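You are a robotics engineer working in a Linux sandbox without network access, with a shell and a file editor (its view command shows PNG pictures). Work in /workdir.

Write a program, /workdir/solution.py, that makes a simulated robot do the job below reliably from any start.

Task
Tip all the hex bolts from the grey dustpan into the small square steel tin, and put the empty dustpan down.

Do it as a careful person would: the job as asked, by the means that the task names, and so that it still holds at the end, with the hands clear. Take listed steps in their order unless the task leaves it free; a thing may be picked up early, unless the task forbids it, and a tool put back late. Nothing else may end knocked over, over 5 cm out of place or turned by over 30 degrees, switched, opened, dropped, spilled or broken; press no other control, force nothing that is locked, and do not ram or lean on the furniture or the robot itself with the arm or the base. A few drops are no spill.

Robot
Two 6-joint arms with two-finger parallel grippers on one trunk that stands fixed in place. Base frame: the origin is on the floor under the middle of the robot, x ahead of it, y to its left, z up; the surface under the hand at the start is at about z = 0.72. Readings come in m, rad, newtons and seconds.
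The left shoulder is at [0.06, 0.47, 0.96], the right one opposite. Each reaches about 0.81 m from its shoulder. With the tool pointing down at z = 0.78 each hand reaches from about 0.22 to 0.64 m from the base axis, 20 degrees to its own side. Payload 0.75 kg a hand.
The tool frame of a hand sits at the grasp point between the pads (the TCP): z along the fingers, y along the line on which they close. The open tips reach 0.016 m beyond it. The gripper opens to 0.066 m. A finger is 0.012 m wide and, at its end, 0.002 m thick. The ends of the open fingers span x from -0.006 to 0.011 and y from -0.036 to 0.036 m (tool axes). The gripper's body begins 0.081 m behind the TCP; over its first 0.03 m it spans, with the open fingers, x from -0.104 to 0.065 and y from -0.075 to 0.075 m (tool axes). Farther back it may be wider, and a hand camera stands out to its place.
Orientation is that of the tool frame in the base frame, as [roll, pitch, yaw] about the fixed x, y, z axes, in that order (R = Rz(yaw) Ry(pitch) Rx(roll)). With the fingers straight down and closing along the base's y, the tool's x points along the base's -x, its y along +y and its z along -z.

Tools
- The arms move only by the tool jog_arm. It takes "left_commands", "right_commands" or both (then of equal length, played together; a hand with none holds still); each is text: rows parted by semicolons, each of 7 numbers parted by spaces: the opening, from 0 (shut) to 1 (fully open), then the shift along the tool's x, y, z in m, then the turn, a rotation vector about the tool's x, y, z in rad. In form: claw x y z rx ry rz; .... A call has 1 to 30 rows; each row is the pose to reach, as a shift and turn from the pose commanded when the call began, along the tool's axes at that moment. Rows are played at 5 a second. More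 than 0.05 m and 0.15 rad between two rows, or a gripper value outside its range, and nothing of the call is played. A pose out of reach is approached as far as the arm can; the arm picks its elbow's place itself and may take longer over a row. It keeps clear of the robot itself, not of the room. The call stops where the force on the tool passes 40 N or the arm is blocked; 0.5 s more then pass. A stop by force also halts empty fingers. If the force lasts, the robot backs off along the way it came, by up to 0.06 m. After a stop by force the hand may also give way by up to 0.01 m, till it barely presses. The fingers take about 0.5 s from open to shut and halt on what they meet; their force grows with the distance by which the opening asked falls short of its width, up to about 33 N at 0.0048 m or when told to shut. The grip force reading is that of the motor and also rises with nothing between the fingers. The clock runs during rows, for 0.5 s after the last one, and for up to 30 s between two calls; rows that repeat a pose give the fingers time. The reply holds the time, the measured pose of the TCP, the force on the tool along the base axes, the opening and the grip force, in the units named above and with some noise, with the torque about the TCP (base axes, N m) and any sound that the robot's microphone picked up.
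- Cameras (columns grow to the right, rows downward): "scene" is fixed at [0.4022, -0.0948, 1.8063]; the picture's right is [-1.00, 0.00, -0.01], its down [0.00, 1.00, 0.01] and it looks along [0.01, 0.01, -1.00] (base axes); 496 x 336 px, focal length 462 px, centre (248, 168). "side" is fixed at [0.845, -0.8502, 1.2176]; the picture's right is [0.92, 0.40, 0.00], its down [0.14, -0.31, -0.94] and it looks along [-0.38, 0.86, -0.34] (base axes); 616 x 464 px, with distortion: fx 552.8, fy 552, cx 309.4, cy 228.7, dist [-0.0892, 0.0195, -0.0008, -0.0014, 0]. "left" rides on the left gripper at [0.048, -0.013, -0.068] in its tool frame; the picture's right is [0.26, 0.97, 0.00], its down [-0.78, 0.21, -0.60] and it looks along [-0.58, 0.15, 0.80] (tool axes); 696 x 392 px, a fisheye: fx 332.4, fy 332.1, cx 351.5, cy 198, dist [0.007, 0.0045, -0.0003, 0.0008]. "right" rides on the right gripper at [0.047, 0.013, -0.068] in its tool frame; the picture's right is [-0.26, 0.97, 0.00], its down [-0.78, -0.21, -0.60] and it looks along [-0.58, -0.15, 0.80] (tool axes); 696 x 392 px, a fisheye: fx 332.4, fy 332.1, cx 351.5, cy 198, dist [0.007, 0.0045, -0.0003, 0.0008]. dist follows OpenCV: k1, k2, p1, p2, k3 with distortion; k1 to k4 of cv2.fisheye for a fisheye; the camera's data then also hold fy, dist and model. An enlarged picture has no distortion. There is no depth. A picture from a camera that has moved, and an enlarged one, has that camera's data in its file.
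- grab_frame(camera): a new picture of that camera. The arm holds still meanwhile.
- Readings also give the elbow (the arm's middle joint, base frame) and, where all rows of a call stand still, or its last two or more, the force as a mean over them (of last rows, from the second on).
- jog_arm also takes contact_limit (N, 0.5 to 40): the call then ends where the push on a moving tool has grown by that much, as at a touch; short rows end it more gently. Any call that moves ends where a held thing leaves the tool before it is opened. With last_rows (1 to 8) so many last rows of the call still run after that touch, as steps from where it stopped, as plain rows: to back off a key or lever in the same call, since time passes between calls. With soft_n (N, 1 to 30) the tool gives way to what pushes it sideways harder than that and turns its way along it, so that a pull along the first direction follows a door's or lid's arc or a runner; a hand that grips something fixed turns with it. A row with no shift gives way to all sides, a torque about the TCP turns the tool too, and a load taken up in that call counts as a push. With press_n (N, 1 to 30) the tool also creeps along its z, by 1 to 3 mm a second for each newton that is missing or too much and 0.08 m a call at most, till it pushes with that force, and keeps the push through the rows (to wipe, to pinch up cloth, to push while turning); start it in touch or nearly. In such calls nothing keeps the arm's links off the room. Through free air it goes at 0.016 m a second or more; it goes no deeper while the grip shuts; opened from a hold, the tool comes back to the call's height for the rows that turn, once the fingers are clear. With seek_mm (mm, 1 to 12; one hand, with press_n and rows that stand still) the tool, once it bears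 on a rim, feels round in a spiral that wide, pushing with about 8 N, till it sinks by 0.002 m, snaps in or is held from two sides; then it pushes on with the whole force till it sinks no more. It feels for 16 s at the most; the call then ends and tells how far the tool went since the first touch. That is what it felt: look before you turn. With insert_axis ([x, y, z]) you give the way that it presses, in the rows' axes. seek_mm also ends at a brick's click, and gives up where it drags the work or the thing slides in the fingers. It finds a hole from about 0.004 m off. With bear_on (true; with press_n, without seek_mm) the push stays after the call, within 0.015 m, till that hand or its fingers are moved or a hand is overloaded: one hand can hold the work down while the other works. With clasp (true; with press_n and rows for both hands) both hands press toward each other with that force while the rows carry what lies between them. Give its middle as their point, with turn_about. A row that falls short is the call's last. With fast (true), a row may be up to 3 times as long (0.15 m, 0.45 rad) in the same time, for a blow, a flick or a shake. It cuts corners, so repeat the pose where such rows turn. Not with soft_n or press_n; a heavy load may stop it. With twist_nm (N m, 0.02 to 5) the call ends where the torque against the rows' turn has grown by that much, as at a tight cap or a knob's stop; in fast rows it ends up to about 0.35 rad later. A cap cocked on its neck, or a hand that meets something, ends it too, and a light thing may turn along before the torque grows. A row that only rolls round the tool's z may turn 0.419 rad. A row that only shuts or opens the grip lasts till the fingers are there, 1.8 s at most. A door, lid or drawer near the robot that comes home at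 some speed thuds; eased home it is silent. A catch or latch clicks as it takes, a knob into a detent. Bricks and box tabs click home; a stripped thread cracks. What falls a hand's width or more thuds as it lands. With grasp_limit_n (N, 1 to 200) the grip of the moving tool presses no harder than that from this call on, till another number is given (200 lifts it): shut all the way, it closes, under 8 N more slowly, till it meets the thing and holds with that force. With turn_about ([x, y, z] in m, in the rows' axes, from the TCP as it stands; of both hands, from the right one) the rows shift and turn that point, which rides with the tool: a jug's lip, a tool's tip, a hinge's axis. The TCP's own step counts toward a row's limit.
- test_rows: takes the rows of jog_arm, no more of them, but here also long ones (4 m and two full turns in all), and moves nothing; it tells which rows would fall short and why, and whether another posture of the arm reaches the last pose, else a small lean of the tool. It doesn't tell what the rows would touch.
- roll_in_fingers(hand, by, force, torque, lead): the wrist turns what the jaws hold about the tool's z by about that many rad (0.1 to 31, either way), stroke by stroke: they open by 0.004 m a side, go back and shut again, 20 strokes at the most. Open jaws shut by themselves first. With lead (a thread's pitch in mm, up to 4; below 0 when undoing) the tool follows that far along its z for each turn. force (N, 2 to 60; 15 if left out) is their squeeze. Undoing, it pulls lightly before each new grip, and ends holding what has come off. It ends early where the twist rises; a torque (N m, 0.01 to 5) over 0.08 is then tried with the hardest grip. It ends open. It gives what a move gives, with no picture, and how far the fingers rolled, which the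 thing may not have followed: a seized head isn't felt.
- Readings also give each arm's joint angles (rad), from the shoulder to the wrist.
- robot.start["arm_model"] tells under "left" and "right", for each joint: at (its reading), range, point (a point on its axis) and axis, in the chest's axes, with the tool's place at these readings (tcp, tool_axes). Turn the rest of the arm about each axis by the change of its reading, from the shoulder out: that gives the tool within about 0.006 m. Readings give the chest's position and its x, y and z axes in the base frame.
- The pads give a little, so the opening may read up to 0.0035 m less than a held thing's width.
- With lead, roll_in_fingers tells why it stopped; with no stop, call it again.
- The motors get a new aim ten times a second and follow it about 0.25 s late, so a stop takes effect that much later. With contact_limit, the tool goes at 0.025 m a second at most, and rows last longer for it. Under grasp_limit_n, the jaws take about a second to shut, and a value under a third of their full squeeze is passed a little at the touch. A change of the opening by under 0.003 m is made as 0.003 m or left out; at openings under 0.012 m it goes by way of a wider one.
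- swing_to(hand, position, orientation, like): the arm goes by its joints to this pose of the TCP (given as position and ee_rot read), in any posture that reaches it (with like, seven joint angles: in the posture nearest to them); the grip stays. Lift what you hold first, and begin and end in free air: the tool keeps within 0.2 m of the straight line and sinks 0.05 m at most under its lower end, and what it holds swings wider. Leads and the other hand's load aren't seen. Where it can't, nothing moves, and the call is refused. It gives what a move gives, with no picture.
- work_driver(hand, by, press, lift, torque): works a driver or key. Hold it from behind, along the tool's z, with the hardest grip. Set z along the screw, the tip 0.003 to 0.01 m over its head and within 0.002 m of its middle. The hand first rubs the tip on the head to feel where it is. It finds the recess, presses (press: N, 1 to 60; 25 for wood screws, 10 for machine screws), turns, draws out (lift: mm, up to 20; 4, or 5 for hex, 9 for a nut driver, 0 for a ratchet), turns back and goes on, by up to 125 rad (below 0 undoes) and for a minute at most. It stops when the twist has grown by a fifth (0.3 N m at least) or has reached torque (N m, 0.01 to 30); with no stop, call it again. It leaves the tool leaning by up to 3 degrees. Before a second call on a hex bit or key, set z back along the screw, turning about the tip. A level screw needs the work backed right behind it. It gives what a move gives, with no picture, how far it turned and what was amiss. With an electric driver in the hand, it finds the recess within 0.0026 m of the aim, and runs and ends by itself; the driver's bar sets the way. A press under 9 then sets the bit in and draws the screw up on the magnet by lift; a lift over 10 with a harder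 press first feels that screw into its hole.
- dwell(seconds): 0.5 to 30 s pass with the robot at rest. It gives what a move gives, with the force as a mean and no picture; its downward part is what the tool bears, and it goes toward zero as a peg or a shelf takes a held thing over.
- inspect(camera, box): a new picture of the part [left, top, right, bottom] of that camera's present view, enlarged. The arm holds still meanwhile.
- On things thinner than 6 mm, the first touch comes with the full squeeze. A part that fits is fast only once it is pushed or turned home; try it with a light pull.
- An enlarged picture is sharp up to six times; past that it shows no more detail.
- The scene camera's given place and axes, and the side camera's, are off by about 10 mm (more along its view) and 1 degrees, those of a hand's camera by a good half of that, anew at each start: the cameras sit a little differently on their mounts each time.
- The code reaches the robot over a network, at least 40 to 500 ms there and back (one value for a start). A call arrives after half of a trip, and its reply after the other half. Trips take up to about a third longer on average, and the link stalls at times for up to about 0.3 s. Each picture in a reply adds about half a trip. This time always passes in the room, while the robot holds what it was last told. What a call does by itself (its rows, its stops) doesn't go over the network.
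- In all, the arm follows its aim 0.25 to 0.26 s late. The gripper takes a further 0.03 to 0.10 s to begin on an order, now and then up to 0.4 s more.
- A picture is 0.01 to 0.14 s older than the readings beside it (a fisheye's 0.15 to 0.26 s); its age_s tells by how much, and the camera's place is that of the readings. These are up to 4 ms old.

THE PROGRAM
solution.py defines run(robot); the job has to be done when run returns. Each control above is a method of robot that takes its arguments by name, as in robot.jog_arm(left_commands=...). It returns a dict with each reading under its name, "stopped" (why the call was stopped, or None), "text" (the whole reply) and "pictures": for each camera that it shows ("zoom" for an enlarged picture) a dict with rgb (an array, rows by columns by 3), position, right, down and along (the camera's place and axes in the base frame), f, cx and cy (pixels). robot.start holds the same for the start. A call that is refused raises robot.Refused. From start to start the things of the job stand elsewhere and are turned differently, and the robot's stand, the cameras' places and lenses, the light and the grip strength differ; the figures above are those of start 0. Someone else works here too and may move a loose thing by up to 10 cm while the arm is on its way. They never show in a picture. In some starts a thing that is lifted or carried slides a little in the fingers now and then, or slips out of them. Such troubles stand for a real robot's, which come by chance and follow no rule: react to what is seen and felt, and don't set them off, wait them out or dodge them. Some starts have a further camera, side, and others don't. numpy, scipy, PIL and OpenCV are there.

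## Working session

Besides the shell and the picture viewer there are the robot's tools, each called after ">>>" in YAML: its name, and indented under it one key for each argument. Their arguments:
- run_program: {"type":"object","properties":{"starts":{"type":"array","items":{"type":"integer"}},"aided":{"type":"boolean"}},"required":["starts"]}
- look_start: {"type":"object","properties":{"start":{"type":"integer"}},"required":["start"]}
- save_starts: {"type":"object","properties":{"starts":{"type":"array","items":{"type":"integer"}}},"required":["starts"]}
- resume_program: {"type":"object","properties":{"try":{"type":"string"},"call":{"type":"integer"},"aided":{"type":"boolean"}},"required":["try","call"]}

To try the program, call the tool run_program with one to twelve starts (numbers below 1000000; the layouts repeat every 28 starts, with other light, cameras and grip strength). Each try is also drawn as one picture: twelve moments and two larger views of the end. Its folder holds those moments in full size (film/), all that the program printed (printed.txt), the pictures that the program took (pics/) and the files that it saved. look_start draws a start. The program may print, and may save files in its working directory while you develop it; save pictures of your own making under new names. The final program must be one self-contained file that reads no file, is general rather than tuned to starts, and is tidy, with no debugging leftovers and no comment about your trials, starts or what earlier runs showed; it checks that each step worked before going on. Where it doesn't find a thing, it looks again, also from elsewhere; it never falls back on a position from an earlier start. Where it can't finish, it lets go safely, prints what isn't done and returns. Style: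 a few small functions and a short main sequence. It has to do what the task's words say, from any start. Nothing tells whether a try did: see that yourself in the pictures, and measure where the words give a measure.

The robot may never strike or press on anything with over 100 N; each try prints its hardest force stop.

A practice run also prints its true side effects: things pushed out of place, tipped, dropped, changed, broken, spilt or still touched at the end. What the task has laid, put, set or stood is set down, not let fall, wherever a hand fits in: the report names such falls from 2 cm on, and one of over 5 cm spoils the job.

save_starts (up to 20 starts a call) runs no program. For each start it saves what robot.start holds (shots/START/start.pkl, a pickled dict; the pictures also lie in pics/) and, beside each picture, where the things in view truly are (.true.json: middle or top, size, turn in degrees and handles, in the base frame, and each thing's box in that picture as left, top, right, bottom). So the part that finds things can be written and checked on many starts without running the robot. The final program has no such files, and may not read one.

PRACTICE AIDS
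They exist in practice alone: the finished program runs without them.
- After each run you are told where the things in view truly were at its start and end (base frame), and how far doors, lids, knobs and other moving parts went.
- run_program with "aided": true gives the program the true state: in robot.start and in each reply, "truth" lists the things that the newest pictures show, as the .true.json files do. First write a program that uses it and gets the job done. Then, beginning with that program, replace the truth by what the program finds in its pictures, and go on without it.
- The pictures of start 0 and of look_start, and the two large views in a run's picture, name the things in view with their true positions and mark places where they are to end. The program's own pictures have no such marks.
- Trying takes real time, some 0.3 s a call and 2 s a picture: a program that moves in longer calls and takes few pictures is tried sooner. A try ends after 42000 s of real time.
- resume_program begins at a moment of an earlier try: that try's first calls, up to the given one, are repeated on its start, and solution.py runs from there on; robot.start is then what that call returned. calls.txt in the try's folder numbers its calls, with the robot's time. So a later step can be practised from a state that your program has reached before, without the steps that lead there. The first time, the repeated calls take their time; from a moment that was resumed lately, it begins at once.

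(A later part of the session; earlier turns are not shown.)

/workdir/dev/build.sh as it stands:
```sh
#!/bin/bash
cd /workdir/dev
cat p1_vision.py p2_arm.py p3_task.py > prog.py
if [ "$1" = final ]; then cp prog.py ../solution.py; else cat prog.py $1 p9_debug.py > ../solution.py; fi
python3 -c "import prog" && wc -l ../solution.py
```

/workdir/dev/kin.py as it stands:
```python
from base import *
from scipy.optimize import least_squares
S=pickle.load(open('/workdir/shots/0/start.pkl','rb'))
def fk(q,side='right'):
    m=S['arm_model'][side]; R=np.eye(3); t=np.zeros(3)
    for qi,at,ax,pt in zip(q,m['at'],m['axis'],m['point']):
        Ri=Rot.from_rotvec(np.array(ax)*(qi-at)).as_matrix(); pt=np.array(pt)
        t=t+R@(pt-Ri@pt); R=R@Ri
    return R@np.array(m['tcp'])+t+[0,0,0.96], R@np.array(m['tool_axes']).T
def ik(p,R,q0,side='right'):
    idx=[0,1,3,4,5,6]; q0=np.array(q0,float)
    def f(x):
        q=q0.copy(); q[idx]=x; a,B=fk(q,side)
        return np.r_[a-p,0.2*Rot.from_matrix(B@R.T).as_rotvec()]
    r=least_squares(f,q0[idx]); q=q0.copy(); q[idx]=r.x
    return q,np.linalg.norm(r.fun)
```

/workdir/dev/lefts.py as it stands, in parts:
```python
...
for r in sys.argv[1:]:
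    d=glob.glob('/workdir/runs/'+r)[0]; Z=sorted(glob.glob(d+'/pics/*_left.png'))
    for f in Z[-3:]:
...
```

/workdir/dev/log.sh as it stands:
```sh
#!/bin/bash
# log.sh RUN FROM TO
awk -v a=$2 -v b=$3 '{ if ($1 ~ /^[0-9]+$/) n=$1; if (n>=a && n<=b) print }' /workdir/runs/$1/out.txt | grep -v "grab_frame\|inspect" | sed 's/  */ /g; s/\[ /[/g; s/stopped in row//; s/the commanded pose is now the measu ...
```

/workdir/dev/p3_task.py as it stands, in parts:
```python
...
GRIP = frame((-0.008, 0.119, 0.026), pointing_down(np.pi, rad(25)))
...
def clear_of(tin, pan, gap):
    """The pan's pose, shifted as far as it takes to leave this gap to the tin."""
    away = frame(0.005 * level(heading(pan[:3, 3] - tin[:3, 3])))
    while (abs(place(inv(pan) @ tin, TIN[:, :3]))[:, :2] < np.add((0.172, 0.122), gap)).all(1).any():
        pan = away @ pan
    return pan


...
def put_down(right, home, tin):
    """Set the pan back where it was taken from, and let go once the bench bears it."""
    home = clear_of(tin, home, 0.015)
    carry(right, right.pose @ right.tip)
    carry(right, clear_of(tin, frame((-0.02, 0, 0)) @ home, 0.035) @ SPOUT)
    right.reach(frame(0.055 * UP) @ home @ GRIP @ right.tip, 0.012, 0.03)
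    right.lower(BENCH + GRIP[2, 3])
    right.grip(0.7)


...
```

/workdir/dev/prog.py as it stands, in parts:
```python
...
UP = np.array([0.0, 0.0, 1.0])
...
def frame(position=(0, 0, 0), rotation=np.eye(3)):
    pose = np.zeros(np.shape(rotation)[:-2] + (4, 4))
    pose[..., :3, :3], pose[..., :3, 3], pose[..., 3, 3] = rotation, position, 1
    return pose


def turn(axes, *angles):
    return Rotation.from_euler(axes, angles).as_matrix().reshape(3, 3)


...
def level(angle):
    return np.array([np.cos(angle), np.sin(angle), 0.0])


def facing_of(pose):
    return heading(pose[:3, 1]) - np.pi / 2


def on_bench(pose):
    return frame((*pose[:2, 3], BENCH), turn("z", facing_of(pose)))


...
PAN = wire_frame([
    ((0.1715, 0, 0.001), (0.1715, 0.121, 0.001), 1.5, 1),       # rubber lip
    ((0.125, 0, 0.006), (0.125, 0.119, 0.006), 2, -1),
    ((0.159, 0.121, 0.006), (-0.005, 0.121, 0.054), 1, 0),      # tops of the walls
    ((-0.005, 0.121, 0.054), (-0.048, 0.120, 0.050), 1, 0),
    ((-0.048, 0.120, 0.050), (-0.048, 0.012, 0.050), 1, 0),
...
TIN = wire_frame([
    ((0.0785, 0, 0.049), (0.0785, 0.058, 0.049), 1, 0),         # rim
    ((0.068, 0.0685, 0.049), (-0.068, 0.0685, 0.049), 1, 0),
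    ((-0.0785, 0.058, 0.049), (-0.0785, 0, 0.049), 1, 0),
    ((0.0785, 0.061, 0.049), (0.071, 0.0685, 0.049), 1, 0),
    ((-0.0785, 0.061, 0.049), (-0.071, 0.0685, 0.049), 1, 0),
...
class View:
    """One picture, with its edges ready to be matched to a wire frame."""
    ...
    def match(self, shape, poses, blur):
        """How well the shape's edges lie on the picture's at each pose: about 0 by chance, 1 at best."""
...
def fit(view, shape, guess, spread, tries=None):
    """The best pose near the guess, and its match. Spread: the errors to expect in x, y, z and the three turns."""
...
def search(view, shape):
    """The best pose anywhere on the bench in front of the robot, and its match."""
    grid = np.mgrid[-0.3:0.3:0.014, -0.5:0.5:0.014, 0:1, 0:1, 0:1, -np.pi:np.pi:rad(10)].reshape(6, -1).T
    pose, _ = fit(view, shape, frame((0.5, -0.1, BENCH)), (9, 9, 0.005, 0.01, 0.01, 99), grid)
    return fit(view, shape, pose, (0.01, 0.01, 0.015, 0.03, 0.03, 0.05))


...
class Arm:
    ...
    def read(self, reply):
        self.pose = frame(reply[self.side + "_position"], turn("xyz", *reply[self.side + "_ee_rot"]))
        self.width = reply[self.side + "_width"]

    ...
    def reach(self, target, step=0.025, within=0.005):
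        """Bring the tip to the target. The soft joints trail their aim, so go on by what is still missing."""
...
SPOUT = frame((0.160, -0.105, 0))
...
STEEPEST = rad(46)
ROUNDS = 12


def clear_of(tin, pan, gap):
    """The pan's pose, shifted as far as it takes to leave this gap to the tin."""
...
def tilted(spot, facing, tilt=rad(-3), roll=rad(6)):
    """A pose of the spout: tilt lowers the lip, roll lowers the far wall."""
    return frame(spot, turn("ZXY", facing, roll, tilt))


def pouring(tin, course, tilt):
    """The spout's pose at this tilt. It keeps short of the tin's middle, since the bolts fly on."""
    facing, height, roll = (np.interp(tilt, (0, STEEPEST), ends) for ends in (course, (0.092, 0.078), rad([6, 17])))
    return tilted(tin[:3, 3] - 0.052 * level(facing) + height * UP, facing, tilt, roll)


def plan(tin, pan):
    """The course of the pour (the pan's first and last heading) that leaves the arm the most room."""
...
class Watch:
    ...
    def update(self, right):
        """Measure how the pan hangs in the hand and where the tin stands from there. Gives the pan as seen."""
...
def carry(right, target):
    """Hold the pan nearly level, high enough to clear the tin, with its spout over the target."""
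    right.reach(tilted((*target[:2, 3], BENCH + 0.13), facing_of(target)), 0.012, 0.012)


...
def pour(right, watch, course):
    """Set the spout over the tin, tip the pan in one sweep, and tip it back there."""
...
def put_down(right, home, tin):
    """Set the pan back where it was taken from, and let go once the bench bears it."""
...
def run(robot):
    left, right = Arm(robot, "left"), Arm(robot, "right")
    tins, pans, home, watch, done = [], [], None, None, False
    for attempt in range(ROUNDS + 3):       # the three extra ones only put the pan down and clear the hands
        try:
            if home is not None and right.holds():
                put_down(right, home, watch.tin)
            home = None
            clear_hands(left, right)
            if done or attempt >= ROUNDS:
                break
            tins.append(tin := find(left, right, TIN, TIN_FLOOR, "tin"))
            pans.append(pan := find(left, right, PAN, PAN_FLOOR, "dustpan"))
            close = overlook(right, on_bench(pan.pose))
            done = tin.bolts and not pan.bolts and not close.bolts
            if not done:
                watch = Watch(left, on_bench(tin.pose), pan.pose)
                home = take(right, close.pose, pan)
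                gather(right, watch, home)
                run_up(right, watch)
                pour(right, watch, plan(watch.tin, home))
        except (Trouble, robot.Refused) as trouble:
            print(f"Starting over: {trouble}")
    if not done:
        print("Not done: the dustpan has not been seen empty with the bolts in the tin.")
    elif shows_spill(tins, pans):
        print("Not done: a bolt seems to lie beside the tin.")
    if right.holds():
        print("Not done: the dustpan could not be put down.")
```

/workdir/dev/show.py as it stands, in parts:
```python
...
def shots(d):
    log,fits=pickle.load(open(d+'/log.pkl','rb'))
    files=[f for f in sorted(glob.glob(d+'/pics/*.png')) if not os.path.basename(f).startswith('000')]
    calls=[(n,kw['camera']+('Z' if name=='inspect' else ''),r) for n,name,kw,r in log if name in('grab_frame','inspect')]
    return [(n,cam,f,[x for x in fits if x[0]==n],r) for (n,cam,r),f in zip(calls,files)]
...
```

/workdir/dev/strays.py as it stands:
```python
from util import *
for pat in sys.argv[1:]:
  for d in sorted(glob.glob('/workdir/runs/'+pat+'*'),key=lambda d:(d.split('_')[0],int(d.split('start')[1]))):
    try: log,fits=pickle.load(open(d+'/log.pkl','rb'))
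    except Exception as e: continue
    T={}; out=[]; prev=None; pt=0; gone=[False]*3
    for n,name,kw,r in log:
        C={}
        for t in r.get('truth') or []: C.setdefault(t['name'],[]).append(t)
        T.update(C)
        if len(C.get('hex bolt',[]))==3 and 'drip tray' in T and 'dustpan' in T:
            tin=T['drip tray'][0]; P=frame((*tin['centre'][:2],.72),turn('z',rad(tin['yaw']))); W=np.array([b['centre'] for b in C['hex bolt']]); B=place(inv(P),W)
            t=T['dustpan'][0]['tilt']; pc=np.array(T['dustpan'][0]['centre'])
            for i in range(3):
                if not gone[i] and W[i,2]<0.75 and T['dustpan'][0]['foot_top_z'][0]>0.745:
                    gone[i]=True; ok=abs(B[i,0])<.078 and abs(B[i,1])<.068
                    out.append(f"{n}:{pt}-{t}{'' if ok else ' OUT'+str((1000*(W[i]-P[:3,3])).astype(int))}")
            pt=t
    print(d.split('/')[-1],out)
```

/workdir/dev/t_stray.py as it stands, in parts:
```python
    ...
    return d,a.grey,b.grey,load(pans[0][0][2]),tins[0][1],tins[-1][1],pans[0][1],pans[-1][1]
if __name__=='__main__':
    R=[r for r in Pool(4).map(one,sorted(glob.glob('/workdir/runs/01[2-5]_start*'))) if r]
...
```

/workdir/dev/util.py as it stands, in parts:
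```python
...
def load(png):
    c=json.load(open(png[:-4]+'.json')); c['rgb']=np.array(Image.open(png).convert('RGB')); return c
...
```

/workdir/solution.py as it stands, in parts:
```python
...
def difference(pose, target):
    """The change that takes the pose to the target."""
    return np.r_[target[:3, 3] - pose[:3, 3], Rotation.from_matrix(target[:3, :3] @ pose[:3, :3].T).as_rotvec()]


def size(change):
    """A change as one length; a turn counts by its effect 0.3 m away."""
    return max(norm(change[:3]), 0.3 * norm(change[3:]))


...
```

View /workdir/dev/m.png

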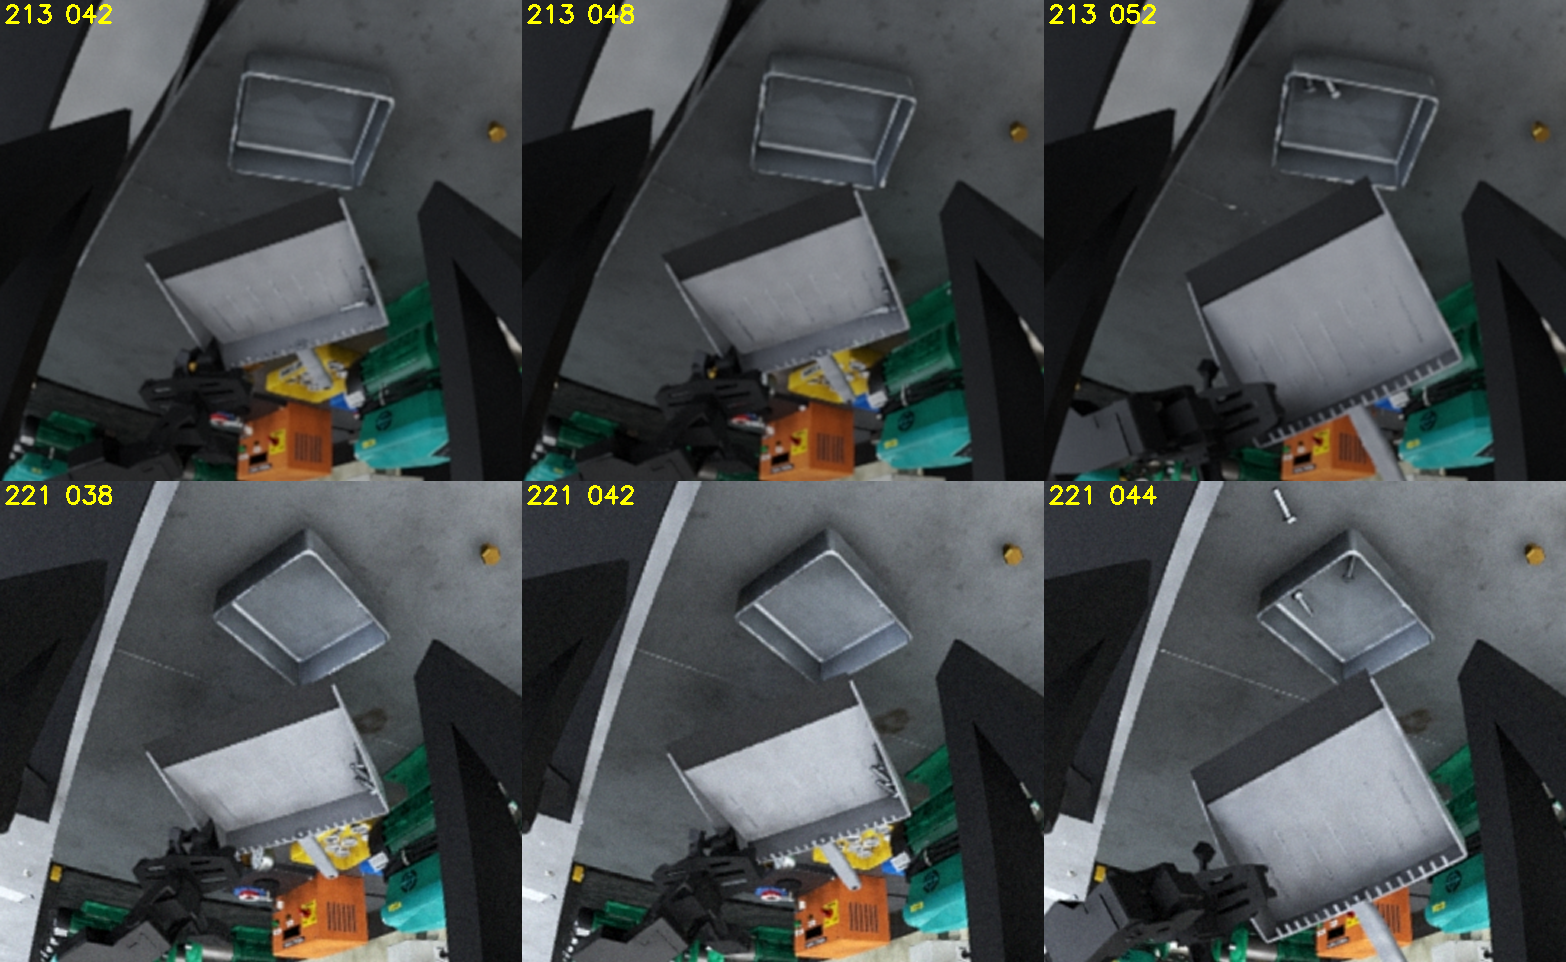

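```bash
cd /workdir/dev; cat > spout.py <<'E'
from util import *
from multiprocessing import Pool
import prog
def one(d):
    try:
        P=sorted(glob.glob(d+'/pics/*.png')); k=[i for i,f in enumerate(P) if f.endswith('left.png')]
        sc=[f for f in P if f.endswith('scene.png')]
        tin,_=search(View(load(sc[1])),TIN); pan,_=search(View(load(sc[2])),PAN); tin=on_bench(tin)
        course=plan(tin,on_bench(pan)); o=d.split('/')[-1]+f" {np.degrees(course).round().astype(int)} tinyaw{(np.degrees(facing_of(tin))%180):.0f}"
        for f,tilt in ((P[k[-2]],rad(9)),(P[k[-1]],STEEPEST)):
            v=View(load(f)); t,m=fit(v,TIN,tin,(0.035,0.035,0.02,0.06,0.06,0.08))
            p,m2=fit(v,PAN,t@inv(tin)@pouring(tin,course,tilt)@inv(SPOUT),(0.02,0.02,0.015,0.08,0.08,0.08))
            s=tin@inv(t)@p@SPOUT; a=facing_of(s); r=turn('z',-a)@(s[:3,3]-tin[:3,3])
            o+=f" | {(1000*r).round().astype(int)} zxy{Rotation.from_matrix(s[:3,:3]).as_euler('ZXY',degrees=True).round().astype(int)} {m2:.2f}"
        return o
    except Exception as e: return d+repr(e)
if __name__=='__main__':
    D=[d for p in sys.argv[1:] for d in sorted(glob.glob('/workdir/runs/'+p+'*'))]
    print('\n'.join(Pool(4).map(one,D)))
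E
OMP_NUM_THREADS=1 python3 spout.py 019 020
```

```text
019_start200 [125 125] tinyaw180 | [-48   0  92] zxy[126   4   8] 0.52 | [-47   3  79] zxy[132  12  43] 0.64
019_start201 [150 150] tinyaw163 | [-54   4  85] zxy[150  10  11] 0.64 | [-50  32  66] zxy[156  18  46] 0.64
019_start202 [120 120] tinyaw144 | [-53   0  92] zxy[120   7  10] 0.54 | [-46   3  85] zxy[125  14  44] 0.65
019_start203 [145 145] tinyaw36 | [-57   2  84] zxy[150  11   9] 0.64 | [-53  21  71] zxy[157  15  53] 0.61
019_start204 [130 130] tinyaw31 | [-45  -1  92] zxy[130  10   9] 0.58 | [-30  16  95] zxy[138  14  42] 0.62
019_start205 [155 155] tinyaw141 | [-58  -2  91] zxy[154   8   9] 0.64 | [-39   9 118] zxy[165  10  42] 0.60
019_start206 [140 140] tinyaw160 | [-53   3  83] zxy[139   9   9] 0.59 | [-50  18  73] zxy[146  16  42] 0.63
019_start207 [125 125] tinyaw102 | [-54   0  84] zxy[125   8   9] 0.60 | [-43   6  83] zxy[134  14  45] 0.60
019_start208 [150 150] tinyaw33 | [-48  -2  92] zxy[150   8   8] 0.65 | [-39  14  96] zxy[157  14  46] 0.68
019_start209 [130 130] tinyaw109 | [-51   6  85] zxy[129   9  10] 0.52 | [-59  16  76] zxy[134  15  46] 0.62
019_start210 [140 140] tinyaw29 | [-55   0  80] zxy[135   7   9] 0.62 | [-59  16  62] zxy[143  12  40] 0.61
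019_start211 [145 145] tinyaw68 | [-58   4  80] zxy[140   9  10] 0.66 | [-43  27  68] zxy[149  17  38] 0.59
020_start212 [120 125] tinyaw109 | [-47   2  95] zxy[122   8   7] 0.58 | [-51   6  80] zxy[128  16  46] 0.58
020_start213 [145 145] tinyaw25 | [-55  -1  84] zxy[145   9   7] 0.70 | [-58  12  74] zxy[149  16  44] 0.63
020_start214 [150 155] tinyaw63 | [-50   3  83] zxy[158   8  11] 0.72 | [-47  15  92] zxy[166  13  47] 0.58
020_start215 [155 155] tinyaw12 | [-53   3  85] zxy[159   9  10] 0.63 | [-44  16  89] zxy[165  16  48] 0.64
020_start216 [155 155] tinyaw104 | [-56   5  77] zxy[155   9   9] 0.64 | [-39  25  74] zxy[163  18  47] 0.68
020_start217 [155 165] tinyaw53 | [-55   7  79] zxy[156   9   9] 0.68 | [-59  25  72] zxy[171  14  55] 0.62
020_start218 [160 160] tinyaw68 | [-55   6  77] zxy[156   7  10] 0.63 | [-41  17  71] zxy[163  17  48] 0.62
020_start219 [135 135] tinyaw158 | [-48   0  92] zxy[136   8   8] 0.57 | [-44  21  74] zxy[143  18  42] 0.61
020_start220 [145 145] tinyaw179 | [-59  -1  84] zxy[144   9  10] 0.64 | [-43   4  95] zxy[153  13  45] 0.61
020_start221 [140 140] tinyaw158 | [-52   4  85] zxy[140   9   9] 0.58 | [-44   8  92] zxy[146  15  46] 0.66
020_start222 [130 150] tinyaw97 | [-56   1  81] zxy[140   6  11] 0.64 | [-25   8  87] zxy[159  14  46] 0.59
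020_start223 [120 125] tinyaw45 | [-48   1  96] zxy[121   8   8] 0.60 | [-56   7  81] zxy[129  16  44] 0.63
```

```bash
cd /workdir/dev; OMP_NUM_THREADS=1 python3 strays.py 008 009 010 011 012 | sed "s/'//g; s/_start/_/" | paste - - | cut -c1-200; sed -n '/^def pouring/,/^def plan/p; /^def pour(/,/^def put_down/p' p3_task_v012.py
```

```text
009_0 []	009_6 [29:27-30, 29:27-30, 29:27-30]
010_0 [35:27-27, 35:27-27, 40:32-40]	010_4 [41:65-74, 41:65-74, 41:65-74]
010_22 [35:24-31, 35:24-31, 43:46-58]	010_26 [51:84-95, 51:84-95, 51:84-95]
011_1 [33:21-28, 33:21-28, 33:21-28]	011_2 [34:22-28, 36:28-35, 40:43-52]
011_3 [72:21-26, 72:21-26, 72:21-26]	011_5 [35:25-33, 35:25-33, 48:83-93]
011_7 [31:22-29, 31:22-29, 44:75-87]	011_8 [31:22-28, 31:22-28, 31:22-28]
011_9 [37:34-41, 37:34-41, 38:41-41]	011_10 [33:21-27, 33:21-27, 35:27-34]
011_11 [80:22-29, 80:22-29, 80:22-29]	011_12 [47:85-96, 47:85-96, 47:85-96]
011_13 [33:27-27, 34:27-34, 34:27-34]	011_14 [33:22-29, 46:75-85, 46:75-85]
012_11 [32:21-28, 32:21-28, 46:83-94]	012_15 [35:27-33, 35:27-33, 35:27-33]
012_16 [36:44-44, 37:44-54, 37:44-54]	012_17 [35:27-27, 35:27-27, 35:27-27]
012_18 [34:22-29, 34:22-29, 34:22-29]	012_19 [39:41-51, 50:96-66 OUT[ -15 -179 -716], 50:96-66]
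012_20 [51:23-23, 51:23-23, 51:23-23]	012_21 [32:22-29, 32:22-29, 32:22-29]
012_23 [30:22-28, 30:22-28, 30:22-28]	012_24 [33:20-29, 33:20-29, 35:29-33]
012_25 [89:21-27, 89:21-27, 103:86-96]	012_27 [31:22-32, 31:22-32, 31:22-32]
def pouring(tin, course, tilt):
    """The spout's pose at this tilt. The bolts leave fastest at a low tilt, so it then keeps short of the middle."""
    facing = np.interp(tilt, TILTS[[0, -1]], course)
    short, height = np.interp(tilt, rad([25, 70]), [0.025, 0.005]), np.interp(tilt, rad([0, 20]), [0.095, 0.075])
    spot = tin[:3, 3] - short * level(course[0] - rad(20)) + height * UP
    return tilted(spot, facing, tilt, np.interp(tilt, rad([0, 20, 45, 96]), rad([6, 9, 16, 34])))


def plan(tin, home):
def pour(right, watch, course):
    carry(right, pouring(watch.tin, course, 0))
    for tilt in TILTS:
        if watch.update(right) is None and tilt < rad(30):
            raise Trouble("the dustpan is not to be seen over the tin")
        right.reach(pouring(watch.tin, course, tilt), 0.012, 0.008)
    watch.update(right)
    for tilt in rad([60, 25]):
        right.reach(frame(0.03 * UP) @ pouring(watch.tin, course, tilt), 0.015, 0.02)


def put_down(right, home, tin):
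```

```bash
cd /workdir/dev; cat > foot.py <<'E'
from util import *
import re
rows=[]
for pat in sys.argv[1:]:
  for d in sorted(glob.glob('/workdir/runs/'+pat+'*')):
    st=None; cur=None
    for l in open(d+'/out.txt'):
        m=re.match(r'\s*(\d+)\s+[\d.]+ (\w+)\s+(.*)',l)
        if not m: continue
        if m[2]!='pour':
            if cur: rows.append(cur)
            cur=None; continue
        if cur is None: cur=[[]]
        if 'grab_frame' in l: cur.append([])
        else:
            f=re.search(r' t(\d+) f([\d.]+)',l)
            if f: cur[-1].append((round(1000*float(f[2])-720),int(f[1])))
for k in range(max(map(len,rows))):
    S=[r[k] for r in rows if len(r)>k and r[k]]
    lo=np.sort([min(x[0] for x in s) for s in S]); en=np.sort([s[-1][0] for s in S]); t=np.sort([s[-1][1] for s in S])
    print(k,len(S),'lowest',lo[:5],'end',np.percentile(en,[0,10,50,90,100]),'tilt',np.percentile(t,[0,10,50,90,100]))
E
OMP_NUM_THREADS=1 python3 foot.py 015 016 017 018
```

```text
0 37 lowest [42 45 53 55 56] end [ 48.   88.  107.  127.4 134. ] tilt [ 3.   5.   7.   9.4 23. ]
1 37 lowest [56 60 70 73 73] end [ 73.   82.6  92.   99.4 127. ] tilt [ 2.   6.   9.  10.4 13. ]
2 37 lowest [64 68 70 74 74] end [ 76.   79.6  89.   98.8 128. ] tilt [ 9. 11. 13. 15. 16.]
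3 37 lowest [53 57 65 67 68] end [ 53.   67.6  84.   93.8 108. ] tilt [42. 47. 48. 51. 53.]
4 33 lowest [66 70 79 80 80] end [ 70.   82.  104.  129.8 145. ] tilt [13.  15.2 18.  23.  25. ]
```

```bash
cd /workdir/dev; cp prog.py prog_v020.py; python3 - <<'E'
s=open('p3_task.py').read()
a=s.index('def pouring(');b=s.index('def plan(')
s=s[:a]+'''def pouring(tin, course, tilt):
    """The spout's pose at this tilt: just over the rim, and short of the tin's middle, since the bolts fly on."""
    facing, roll = (np.interp(tilt, (0, STEEPEST), ends) for ends in (course, rad([6, 17])))
    height = np.interp(tilt, (rad(4), rad(9), STEEPEST), (0.091, 0.078, 0.058))
    return tilted(tin[:3, 3] - 0.04 * level(facing) + height * UP, facing, tilt, roll)


'''+s[b:]
a=s.index('def pour(');b=s.index('def put_down(')
s=s[:a]+'''def pour(right, watch, course, pace):
    """Set the spout over the tin, tip the pan in one sweep at this pace, and tip it back there."""
    carry(right, pouring(watch.tin, course, 0))
    for tilt, step, within in ((rad(4), 0.012, 0.006), (rad(9), 0.012, 0.006), (STEEPEST, pace, 0.02)):
        watch.update(right)
        right.reach(pouring(watch.tin, course, tilt), step, within)
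    watch.update(right)
    right.reach(frame(0.035 * UP) @ pouring(watch.tin, course, rad(12)), 0.015, 0.02)


'''+s[b:]
s=s.replace('''ROUNDS = 12
''','''ROUNDS = 12
# Slow bolts stay in the tin best, but may catch at the step behind the lip. So each further pour is brisker.
PACES = np.minimum(0.007 * 2 ** np.arange(ROUNDS), 0.026)
''')
s=s.replace('''    tins, pans, home, watch, done = [], [], None, None, False
''','''    tins, pans, paces, home, watch, done = [], [], iter(PACES), None, None, False
''')
s=s.replace("pour(right, watch, plan(watch.tin, home))","pour(right, watch, plan(watch.tin, home), next(paces))")
open('p3_task.py','w').write(s)
E
./build.sh; OMP_NUM_THREADS=1 python3 t_plan.py | cut -c1-75 | sed 's/  */ /g' | paste - -
```

```text
586 ../solution.py
 0 0.60 [0.4 0.04] [150. 150.] [461 447 188 108 119 897] el 1.6 1.7 q4 -1.	 1 0.55 [ 0.51 -0.04] [120. 120.] [502 416 165 112 85 897] el 1.4 1.8 q4 -
 2 0.60 [0.56 0.02] [120. 135.] [554 487 186 165 60 897] el 1.0 1.5 q4 -1.	 3 0.60 [0.46 0.11] [140. 155.] [549 509 190 137 94 897] el 1.1 1.3 q4 -1.
 4 0.50 [ 0.44 -0.09] [125. 125.] [408 341 170 71 89 897] el 1.9 2.1 q4 -	 5 0.60 [ 0.39 -0.02] [150. 150.] [409 403 189 101 131 897] el 1.9 1.9 q4 -
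 6 0.50 [0.5 0.06] [120. 125.] [566 467 164 107 37 897] el 0.9 1.6 q4 -1.	 7 0.55 [0.37 0.08] [150. 150.] [486 454 185 86 96 897] el 1.5 1.6 q4 -1.
 8 0.55 [ 0.46 -0.03] [130. 130.] [461 400 175 97 107 897] el 1.6 1.9 q4 -	 9 0.50 [0.33 0.06] [155. 155.] [451 427 186 56 72 897] el 1.7 1.8 q4 -1.
10 0.50 [0.37 0.07] [145. 145.] [482 429 179 60 79 897] el 1.5 1.8 q4 -1.	11 0.55 [ 0.48 -0.07] [125. 125.] [446 379 173 96 108 897] el 1.7 2.0 q4 -
12 0.60 [0.4 0.04] [150. 150.] [459 442 188 104 125 897] el 1.6 1.7 q4 -1.	13 0.50 [0.42 0.02] [135. 135.] [478 410 173 80 81 897] el 1.5 1.8 q4 -1.
14 0.55 [ 0.41 -0.06] [140. 140.] [389 364 185 83 116 897] el 1.9 2.0 q4 -	15 0.55 [0.39 0.02] [145. 145.] [446 412 184 83 106 897] el 1.7 1.8 q4 -1.
16 0.60 [ 0.58 -0.01] [120. 125.] [556 485 178 166 61 897] el 1.0 1.5 q4 -	17 0.60 [0.43 0.07] [145. 145.] [506 473 185 118 114 897] el 1.4 1.5 q4 -1.
18 0.60 [0.39 0.13] [155. 160.] [530 517 190 122 106 897] el 1.2 1.3 q4 -1.	19 0.55 [0.32 0.08] [160. 160.] [458 449 189 72 104 897] el 1.6 1.7 q4 -1.
20 0.50 [0.32 0.09] [155. 155.] [473 440 185 47 81 897] el 1.5 1.7 q4 -1.	21 0.55 [0.36 0.15] [155. 165.] [536 512 189 87 90 897] el 1.2 1.3 q4 -1.
22 0.50 [0.3 0.1] [160. 160.] [474 453 187 47 79 897] el 1.5 1.6 q4 -1.2 	23 0.60 [ 0.46 -0.01] [140. 140.] [463 436 186 125 114 897] el 1.6 1.7 q4 -
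24 0.60 [ 0.41 -0.06] [145. 145.] [388 381 189 102 137 897] el 1.9 2.0 q4 -	25 0.50 [ 0.38 -0.03] [140. 140.] [404 363 181 62 87 897] el 1.9 2.1 q4 -
26 0.55 [0.46 0.12] [130. 150.] [561 495 189 105 75 897] el 1.0 1.4 q4 -1.	27 0.55 [0.51 0.03] [120. 130.] [538 455 177 120 64 897] el 1.2 1.6 q4 -1.
```

>>> run_program:
  starts: [213,221,203,207,114,115,138,128,133,112,113,121]
  aided: true

```text
start 213: the program ran to its end; ended at 210 s after 126 calls; force stops 0; side effects: none; picture: runs/021_start213/film.png
truly, at the start (base frame, m): dustpan middle [0.598, -0.25, 0.752], turned 180.0 degrees; drip tray middle [0.431, 0.066, 0.745], turned 24.0 degrees; hex bolt middle [0.56, -0.28, 0.73], turned 180.0 degrees; hex bolt middle [0.56, -0.26, 0.73], turned 180.0 degrees; hex bolt middle [0.56, -0.24, 0.73], turned 180.0 degrees
truly, at the end (base frame, m): dustpan middle [0.607, -0.255, 0.752], turned 179.0 degrees; drip tray middle [0.431, 0.066, 0.745], turned 24.0 degrees; hex bolt middle [0.418, 0.096, 0.73], turned -26.0 degrees; hex bolt middle [0.411, 0.074, 0.729], turned 173.0 degrees; hex bolt middle [0.373, 0.103, 0.729], turned 23.0 degrees

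start 221: the program ran to its end; ended at 114 s after 65 calls; force stops 0; side effects: none; picture: runs/021_start221/film.png
truly, at the start (base frame, m): dustpan middle [0.498, -0.3, 0.752], turned 180.0 degrees; drip tray middle [0.385, -0.034, 0.745], turned 158.0 degrees; hex bolt middle [0.46, -0.33, 0.73], turned 180.0 degrees; hex bolt middle [0.46, -0.31, 0.73], turned 180.0 degrees; hex bolt middle [0.46, -0.29, 0.73], turned 180.0 degrees; brass priming plug middle [0.53, 0.14, 0.73], turned 180.0 degrees; brass manifold block middle [0.6, 0.25, 0.74], turned -90.0 degrees
truly, at the end (base frame, m): dustpan middle [0.5, -0.298, 0.752], turned 180.0 degrees; drip tray middle [0.385, -0.034, 0.745], turned 158.0 degrees; hex bolt middle [0.344, -0.009, 0.734], turned 92.0 degrees; hex bolt middle [0.349, -0.028, 0.729], turned 145.0 degrees; hex bolt middle [0.34, 0.03, 0.73], turned -123.0 degrees; pressure gauge middle [0.6, -0.562, 0.801], turned -90.0 degrees; far cover screw middle [0.6, 0.5, 0.779], slid to 0.0 (shut 0.0, open 0.007); pressure gauge middle [0.54, 0.389, 0.732], turned 180.0 degrees; terminal box middle [0.6, 0.56, 0.745], turned -90.0 degrees; brass priming plug middle [0.6, -0.64, 0.77], turned -90.0 degrees
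truly, parts that move: far cover screw slides from 0 (shut) to 7 (open) mm: 0 at the start, 0 to 0 on the way, 0 at the end

start 203: the program ran to its end; ended at 298 s after 171 calls; force stops 1, the hardest at 40 N; side effects: none; picture: runs/021_start203/film.png
truly, at the start (base frame, m): dustpan middle [0.548, -0.2, 0.752], turned 180.0 degrees; drip tray middle [0.374, 0.078, 0.745], turned 35.0 degrees; hex bolt middle [0.51, -0.23, 0.73], turned 180.0 degrees; hex bolt middle [0.51, -0.21, 0.73], turned 180.0 degrees; hex bolt middle [0.51, -0.19, 0.73], turned 180.0 degrees
truly, at the end (base frame, m): dustpan middle [0.547, -0.233, 0.752], turned -175.0 degrees; drip tray middle [0.374, 0.078, 0.745], turned 35.0 degrees; hex bolt middle [0.308, 0.083, 0.73], turned -82.0 degrees; hex bolt middle [0.346, 0.097, 0.73], turned 146.0 degrees; hex bolt middle [0.331, 0.071, 0.73], turned 134.0 degrees; pressure gauge middle [0.65, -0.462, 0.801], turned -90.0 degrees; pressure gauge middle [0.59, 0.489, 0.732], turned 180.0 degrees; brass priming plug middle [0.65, -0.54, 0.77], turned -90.0 degrees

start 207: the program ran to its end; ended at 128 s after 66 calls; force stops 0; side effects: none; picture: runs/021_start207/film.png
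truly, at the start (base frame, m): dustpan middle [0.548, -0.3, 0.752], turned -180.0 degrees; drip tray middle [0.476, -0.069, 0.745], turned 102.0 degrees; hex bolt middle [0.51, -0.33, 0.73], turned 180.0 degrees; hex bolt middle [0.51, -0.31, 0.73], turned -180.0 degrees; hex bolt middle [0.51, -0.29, 0.73], turned -180.0 degrees; brass priming plug middle [0.58, 0.14, 0.73], turned -180.0 degrees
truly, at the end (base frame, m): dustpan middle [0.545, -0.295, 0.752], turned -179.0 degrees; drip tray middle [0.476, -0.069, 0.745], turned 102.0 degrees; hex bolt middle [0.45, -0.071, 0.731], turned 140.0 degrees; hex bolt middle [0.465, -0.055, 0.728], turned -38.0 degrees; hex bolt middle [0.477, -0.04, 0.73], turned -60.0 degrees; pressure gauge middle [0.65, -0.562, 0.801], turned -90.0 degrees; pressure gauge middle [0.59, 0.389, 0.732], turned -180.0 degrees; far cover screw middle [0.65, 0.5, 0.779], slid to 0.0 (shut 0.0, open 0.007)
truly, parts that move: far cover screw slides from 0 (shut) to 7 (open) mm: 0 at the start, 0 to 0 on the way, 0 at the end

start 114: the program ran to its end; ended at 210 s after 122 calls; force stops 0; side effects: none; picture: runs/021_start114/film.png
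truly, at the start (base frame, m): dustpan middle [0.598, -0.25, 0.752], turned -180.0 degrees; drip tray middle [0.559, 0.023, 0.745], turned 97.0 degrees; hex bolt middle [0.56, -0.28, 0.73], turned 180.0 degrees; hex bolt middle [0.56, -0.26, 0.73], turned -180.0 degrees; hex bolt middle [0.56, -0.24, 0.73], turned -180.0 degrees; brass priming plug middle [0.63, 0.19, 0.73], turned -180.0 degrees
truly, at the end (base frame, m): dustpan middle [0.6, -0.233, 0.752], turned -179.0 degrees; drip tray middle [0.559, 0.023, 0.745], turned 97.0 degrees; hex bolt middle [0.511, 0.042, 0.729], turned -163.0 degrees; hex bolt middle [0.517, 0.03, 0.728], turned 16.0 degrees; hex bolt middle [0.553, 0.046, 0.73], turned 119.0 degrees

start 115: the program ran to its end; ended at 118 s after 69 calls; force stops 0; side effects: none; picture: runs/021_start115/film.png
truly, at the start (base frame, m): dustpan middle [0.598, -0.25, 0.752], turned 180.0 degrees; drip tray middle [0.46, 0.11, 0.745], turned 15.0 degrees; hex bolt middle [0.56, -0.28, 0.73], turned 180.0 degrees; hex bolt middle [0.56, -0.26, 0.73], turned 180.0 degrees; hex bolt middle [0.56, -0.24, 0.73], turned 180.0 degrees
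truly, at the end (base frame, m): dustpan middle [0.6, -0.254, 0.752], turned 179.0 degrees; drip tray middle [0.46, 0.11, 0.745], turned 15.0 degrees; hex bolt middle [0.385, 0.126, 0.729], turned -76.0 degrees; hex bolt middle [0.455, 0.135, 0.728], turned 156.0 degrees; hex bolt middle [0.412, 0.148, 0.73], turned 169.0 degrees

start 138: the program ran to its end; ended at 127 s after 67 calls; force stops 0; side effects: none; picture: runs/021_start138/film.png
truly, at the start (base frame, m): dustpan middle [0.548, -0.25, 0.752], turned -180.0 degrees; drip tray middle [0.459, 0.12, 0.745], turned -86.0 degrees; hex bolt middle [0.51, -0.28, 0.73], turned 180.0 degrees; hex bolt middle [0.51, -0.26, 0.73], turned -180.0 degrees; hex bolt middle [0.51, -0.24, 0.73], turned -180.0 degrees
truly, at the end (base frame, m): dustpan middle [0.548, -0.248, 0.752], turned 180.0 degrees; drip tray middle [0.459, 0.12, 0.745], turned -85.0 degrees; hex bolt middle [0.422, 0.118, 0.73], turned 70.0 degrees; hex bolt middle [0.414, 0.162, 0.731], turned -170.0 degrees; hex bolt middle [0.415, 0.172, 0.738], turned -59.0 degrees; pressure gauge middle [0.65, -0.512, 0.801], turned -90.0 degrees; pressure gauge middle [0.59, 0.439, 0.732], turned -180.0 degrees

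start 128: the program ran to its end; ended at 146 s after 70 calls; force stops 0; side effects: none; picture: runs/021_start128/film.png
truly, at the start (base frame, m): dustpan middle [0.598, -0.25, 0.752], turned 180.0 degrees; drip tray middle [0.577, -0.007, 0.745], turned 109.0 degrees; hex bolt middle [0.56, -0.28, 0.73], turned 180.0 degrees; hex bolt middle [0.56, -0.26, 0.73], turned 180.0 degrees; hex bolt middle [0.56, -0.24, 0.73], turned 180.0 degrees; brass priming plug middle [0.63, 0.19, 0.73], turned 180.0 degrees
truly, at the end (base frame, m): dustpan middle [0.598, -0.242, 0.752], turned -180.0 degrees; drip tray middle [0.577, -0.007, 0.745], turned 109.0 degrees; hex bolt middle [0.526, -0.014, 0.73], turned -71.0 degrees; hex bolt middle [0.543, 0.015, 0.73], turned 87.0 degrees; hex bolt middle [0.53, 0.048, 0.744], turned -1.0 degrees

start 133: the program ran to its end; ended at 121 s after 68 calls; force stops 0; side effects: none; picture: runs/021_start133/film.png
truly, at the start (base frame, m): dustpan middle [0.548, -0.2, 0.752], turned -180.0 degrees; drip tray middle [0.357, 0.154, 0.745], turned 53.0 degrees; hex bolt middle [0.51, -0.23, 0.73], turned 180.0 degrees; hex bolt middle [0.51, -0.21, 0.73], turned -180.0 degrees; hex bolt middle [0.51, -0.19, 0.73], turned -180.0 degrees; brass priming plug middle [0.58, 0.24, 0.73], turned -180.0 degrees
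truly, at the end (base frame, m): dustpan middle [0.553, -0.204, 0.752], turned 179.0 degrees; drip tray middle [0.357, 0.154, 0.745], turned 53.0 degrees; hex bolt middle [0.296, 0.163, 0.734], turned 76.0 degrees; hex bolt middle [0.322, 0.111, 0.731], turned -11.0 degrees; hex bolt middle [0.313, 0.17, 0.731], turned 163.0 degrees; pressure gauge middle [0.65, -0.462, 0.801], turned -90.0 degrees; pressure gauge middle [0.59, 0.489, 0.732], turned -180.0 degrees; brass priming plug middle [0.65, -0.54, 0.77], turned -90.0 degrees

start 112: the program ran to its end; ended at 193 s after 121 calls; force stops 0; side effects: none; picture: runs/021_start112/film.png
truly, at the start (base frame, m): dustpan middle [0.598, -0.25, 0.752], turned 180.0 degrees; drip tray middle [0.401, 0.037, 0.745], turned -89.0 degrees; hex bolt middle [0.56, -0.28, 0.73], turned 180.0 degrees; hex bolt middle [0.56, -0.26, 0.73], turned 180.0 degrees; hex bolt middle [0.56, -0.24, 0.73], turned 180.0 degrees; brass priming plug middle [0.63, 0.19, 0.73], turned 180.0 degrees
truly, at the end (base frame, m): dustpan middle [0.609, -0.26, 0.752], turned 178.0 degrees; drip tray middle [0.401, 0.037, 0.745], turned -89.0 degrees; hex bolt middle [0.345, 0.034, 0.729], turned 89.0 degrees; hex bolt middle [0.357, 0.047, 0.73], turned 98.0 degrees; hex bolt middle [0.393, 0.053, 0.73], turned 174.0 degrees

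start 113: the program ran to its end; ended at 112 s after 65 calls; force stops 0; side effects: none; picture: runs/021_start113/film.png
truly, at the start (base frame, m): dustpan middle [0.548, -0.3, 0.752], turned 180.0 degrees; drip tray middle [0.513, -0.037, 0.745], turned 109.0 degrees; hex bolt middle [0.51, -0.33, 0.73], turned 180.0 degrees; hex bolt middle [0.51, -0.31, 0.73], turned 180.0 degrees; hex bolt middle [0.51, -0.29, 0.73], turned 180.0 degrees; pressure gauge middle [0.65, -0.562, 0.801], turned -90.0 degrees
truly, at the end (base frame, m): dustpan middle [0.548, -0.293, 0.752], turned -179.0 degrees; drip tray middle [0.513, -0.037, 0.745], turned 109.0 degrees; hex bolt middle [0.458, -0.016, 0.728], turned -144.0 degrees; hex bolt middle [0.513, -0.026, 0.729], turned -153.0 degrees; hex bolt middle [0.502, 0.002, 0.728], turned -78.0 degrees; pressure gauge middle [0.65, -0.562, 0.801], turned -90.0 degrees; pressure gauge middle [0.59, 0.389, 0.732], turned 180.0 degrees; far cover screw middle [0.65, 0.5, 0.779], slid to 0.0 (shut 0.0, open 0.007)
truly, parts that move: far cover screw slides from 0 (shut) to 7 (open) mm: 0 at the start, 0 to 0 on the way, 0 at the end

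start 121: the program ran to its end; ended at 187 s after 118 calls; force stops 0; side effects: none; picture: runs/021_start121/film.png
truly, at the start (base frame, m): dustpan middle [0.498, -0.25, 0.752], turned -180.0 degrees; drip tray middle [0.326, 0.065, 0.745], turned 140.0 degrees; hex bolt middle [0.46, -0.28, 0.73], turned 180.0 degrees; hex bolt middle [0.46, -0.26, 0.73], turned -180.0 degrees; hex bolt middle [0.46, -0.24, 0.73], turned -180.0 degrees; pressure gauge middle [0.6, -0.512, 0.801], turned -90.0 degrees; brass priming plug middle [0.53, 0.19, 0.73], turned -180.0 degrees; brass priming plug middle [0.6, -0.59, 0.77], turned -90.0 degrees; brass manifold block middle [0.6, -0.55, 0.74], turned -90.0 degrees
truly, at the end (base frame, m): dustpan middle [0.512, -0.242, 0.752], turned 179.0 degrees; drip tray middle [0.326, 0.065, 0.745], turned 140.0 degrees; hex bolt middle [0.272, 0.05, 0.731], turned -96.0 degrees; hex bolt middle [0.294, 0.058, 0.729], turned 103.0 degrees; hex bolt middle [0.25, 0.073, 0.73], turned 65.0 degrees; pressure gauge middle [0.6, -0.512, 0.801], turned -90.0 degrees; pressure gauge middle [0.54, 0.439, 0.732], turned -180.0 degrees; far cover screw middle [0.6, 0.55, 0.779], slid to 0.0 (shut 0.0, open 0.007); brass priming plug middle [0.6, -0.59, 0.77], turned -90.0 degrees; brass manifold block middle [0.6, -0.55, 0.74], turned -90.0 degrees
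truly, parts that move: far cover screw slides from 0 (shut) to 7 (open) mm: 0 at the start, 0 to 0 on the way, 0 at the end
```

```bash
cd /workdir/dev; export OMP_NUM_THREADS=1; python3 summ.py 021 | sed 's/spots[^]]*]//'; python3 strays.py 021 | sed "s/'//g" | paste - -; python3 foot.py 021
```

```text
    021_start112 n121 in3/3 tilt0 tinmoves[] minpan0.58 
    021_start113 n65 in3/3 tilt0 tinmoves[] minpan0.59 
    021_start114 n122 in3/3 tilt0 tinmoves[] minpan0.60 
    021_start115 n69 in3/3 tilt0 tinmoves[] minpan0.64 
    021_start121 n118 in3/3 tilt0 tinmoves[] minpan0.56 
    021_start128 n70 in3/3 tilt0 tinmoves[] minpan0.56 
    021_start133 n68 in3/3 tilt0 tinmoves[] minpan0.61 
    021_start138 n67 in3/3 tilt0 tinmoves[] minpan0.63 
    021_start203 n171 in3/3 tilt0 tinmoves[] minpan0.57  [75:run_up SLIP] [94:gather FORCE] [98:put_down SLIP]
    021_start207 n66 in3/3 tilt0 tinmoves[] minpan0.54 
    021_start213 n126 in3/3 tilt0 tinmoves[] minpan0.62 
    021_start221 n65 in3/3 tilt0 tinmoves[] minpan0.56 
021_start112 [38:13-48, 38:13-48, 91:13-49]	021_start113 [35:15-55, 35:15-55, 35:15-55]
021_start114 [38:13-47, 38:13-47, 91:13-48]	021_start115 [37:14-49, 37:14-49, 37:14-49]
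021_start121 [34:13-50, 34:13-50, 87:13-51]	021_start128 [38:13-52, 38:13-52, 38:13-52]
021_start133 [36:13-48, 36:13-48, 36:13-48]	021_start138 [36:13-49, 36:13-49, 36:13-49]
021_start203 [34:14-48, 34:14-48, 135:13-48]	021_start207 [37:12-52, 37:12-52, 37:12-52]
021_start213 [41:13-47, 41:13-47, 96:14-48]	021_start221 [35:13-48, 35:13-48, 35:13-48]
0 17 lowest [ 88  94 107 110 116] end [ 92.  101.8 123.  131.4 144. ] tilt [ 2.   3.6  6.   8.4 13. ]
1 17 lowest [76 80 85 86 88] end [ 80.   85.6  95.  103.  105. ] tilt [ 7.   7.   8.   9.4 10. ]
2 17 lowest [61 62 66 68 74] end [67.  68.  79.  85.4 86. ] tilt [12. 13. 13. 14. 15.]
3 17 lowest [38 42 44 44 48] end [38.  43.2 56.  65.2 71. ] tilt [47. 48. 48. 52. 55.]
4 17 lowest [66 70 73 81 92] end [ 66.   87.4 109.  121.8 123. ] tilt [12.  14.  17.  24.8 29. ]
```

```bash
cd /workdir/dev; ./log.sh 021_start203 70 102 200 | sed 's/ b\[.*STOP/ STOP/' | grep -v "clear_hands l\|spots" | cut -c1-170; grep -E "^ ?(9[0-8]) " ../runs/021_start203/out.txt | grep -o "^ *[0-9]* \|F\[[^]]*\]" | tr '\n' ' '
```

```text
 70 129.9 gather r [544 -283 912] w2.7 | pan[538 -181 842] y178.0 t29 f0.751 b[-62 -9 10][-32 15 10][61 -167 52]
 71 131.1 gather r [541 -282 897] w2.7 | pan[535 -182 826] y177.0 t30 f0.729 b[-62 -9 10][-32 15 10][57 -168 36]
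 72 133.8 gather r [536 -315 843] w2.7 | pan[531 -197 813] y178.0 t10 f0.75 b[-62 -9 10][-32 15 10][53 -164 60]
 fit pan 0.66 at[543 -207 801] ypr[179 -2 12] d[3 0 -28][-3 1 1]
 75 138.0 run_up r [530 -324 889] w0.0 | pan[538 -232 752] y-179.0 t0 f0.72 STOP  8 (right hand): the held thing left the tool; 
Starting over:  8 (right hand): the held thing left the tool; 
 76 139.7 clear_hands r [530 -323 888] w46.4 | pan[538 -232 752] y-179.0 t0 f0.72 b[-62 -9 10][-32 15 10][58 -199 11]
 78 147.0 clear_hands r [333 -461 1078] w46.4 | pan[538 -232 752] y-179.0 t0 f0.72 b[-62 -9 10][-32 15 10][58 -199 11]
 fit tin 0.67 at[378 82 730] ypr[35 1 0] d[2 -3 7][0 1 0]
 fit pan 0.68 at[533 -229 713] ypr[-180 0 0] d[0 0 -2][0 0 0]
 83 153.3 overlook r [299 -205 1003] w65.9 | pan[538 -232 752] y-179.0 t0 f0.72 b[-62 -9 10][-32 15 10][58 -199 11]
 fit pan 0.68 at[542 -249 710] ypr[179 -1 1] d[9 -21 -10][-1 1 -1]
 86 158.3 __init__ l [234 305 1107] w65.9 | pan[538 -232 752] y-179.0 t0 f0.72 b[-62 -9 10][-32 15 10][58 -199 11]
 fit tin 0.66 at[383 67 729] ypr[36 -1 -3] d[5 -16 9][-2 -3 0]
 88 162.2 take r [512 -352 835] w56.2 | pan[538 -232 752] y-179.0 t0 f0.72 b[-62 -9 10][-32 15 10][58 -199 11]
 fit pan 0.20 at[544 -233 717] ypr[179 0 0] d[-4 8 3][1 -1 0]
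 91 165.9 take r [552 -350 748] w56.2 | pan[538 -232 752] y-179.0 t0 f0.72 b[-62 -9 10][-32 15 10][58 -199 11]
 92 167.8 take r [554 -350 748] w2.7 | pan[538 -230 752] y-179.0 t0 f0.72 b[-62 -9 10][-32 15 10][58 -198 11]
 93 169.3 gather r [546 -354 762] w2.7 | pan[530 -233 759] y-179.0 t3 f0.72 b[-62 -9 10][-32 15 10][50 -202 13]
 94 170.8 gather r [550 -350 782] w6.6 | pan[534 -230 752] y-179.0 t0 f0.72 STOP  3 (right hand): the force on the tool passed its limit at 40 N (the readings are f
Starting over:  3 (right hand): the force on the tool passed its limit at 40 N (the readings are from after the stop); 
 95 173.2 put_down r [544 -350 868] w2.7 | pan[532 -245 794] y179.0 t21 f0.72 b[-62 -9 10][-32 15 10][56 -222 14]
 96 174.3 put_down r [551 -347 890] w3.1 | pan[539 -248 804] y179.0 t27 f0.72 b[-62 -9 10][-32 15 10][63 -232 14]
 97 175.4 put_down r [541 -346 897] w3.1 | pan[533 -250 808] y177.0 t29 f0.72 b[-62 -9 10][-32 15 10][59 -234 14]
 98 177.7 put_down r [554 -346 833] w0.0 | pan[536 -233 752] y-174.0 t0 f0.72 STOP  6 (right hand): the held thing left the tool; 
Starting over:  6 (right hand): the held thing left the tool; 
 99 179.8 clear_hands r [553 -346 833] w46.0 | pan[536 -233 752] y-174.0 t0 f0.72 b[-62 -9 10][-32 15 10][48 -209 11]
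100 181.9 clear_hands r [551 -348 918] w46.0 | pan[536 -233 752] y-174.0 t0 f0.72 b[-62 -9 10][-32 15 10][48 -209 11]
102 188.9 clear_hands r [332 -458 1090] w46.0 | pan[536 -233 752] y-174.0 t0 f0.72 b[-62 -9 10][-32 15 10][48 -209 11]
 90   91  F[-13  -4   7]  92  F[-6  0  6]  93  F[ 15   5 -14]  94  F[1 1 1]  95  F[ -3  -2 -12]  96  F[ -2  -2 -12]  97  F[20  6 -3]  98  F[-6 -2 -2] 
```

```bash
cd /workdir/dev; python3 - <<'E'
s=open('p3_task.py').read()
old='''    carry(right, right.pose @ right.tip)
    carry(right, clear_of(tin, frame((-0.02, 0, 0)) @ home, 0.035) @ SPOUT)
'''
assert old in s
s=s.replace(old,'''    if size(difference(right.pose, home @ GRIP)) > 0.08:
        carry(right, right.pose @ right.tip)
        carry(right, clear_of(tin, frame((-0.02, 0, 0)) @ home, 0.035) @ SPOUT)
''')
open('p3_task.py','w').write(s)
E
./build.sh final; md5sum ../solution.py; awk 'length>120{print FNR": "length}' ../solution.py; grep -c "truth\|pickle\|FAULT" ../solution.py
```

```text
528 ../solution.py
9ccdd547198952bfd6054cf3ac36a61f  ../solution.py
0
```

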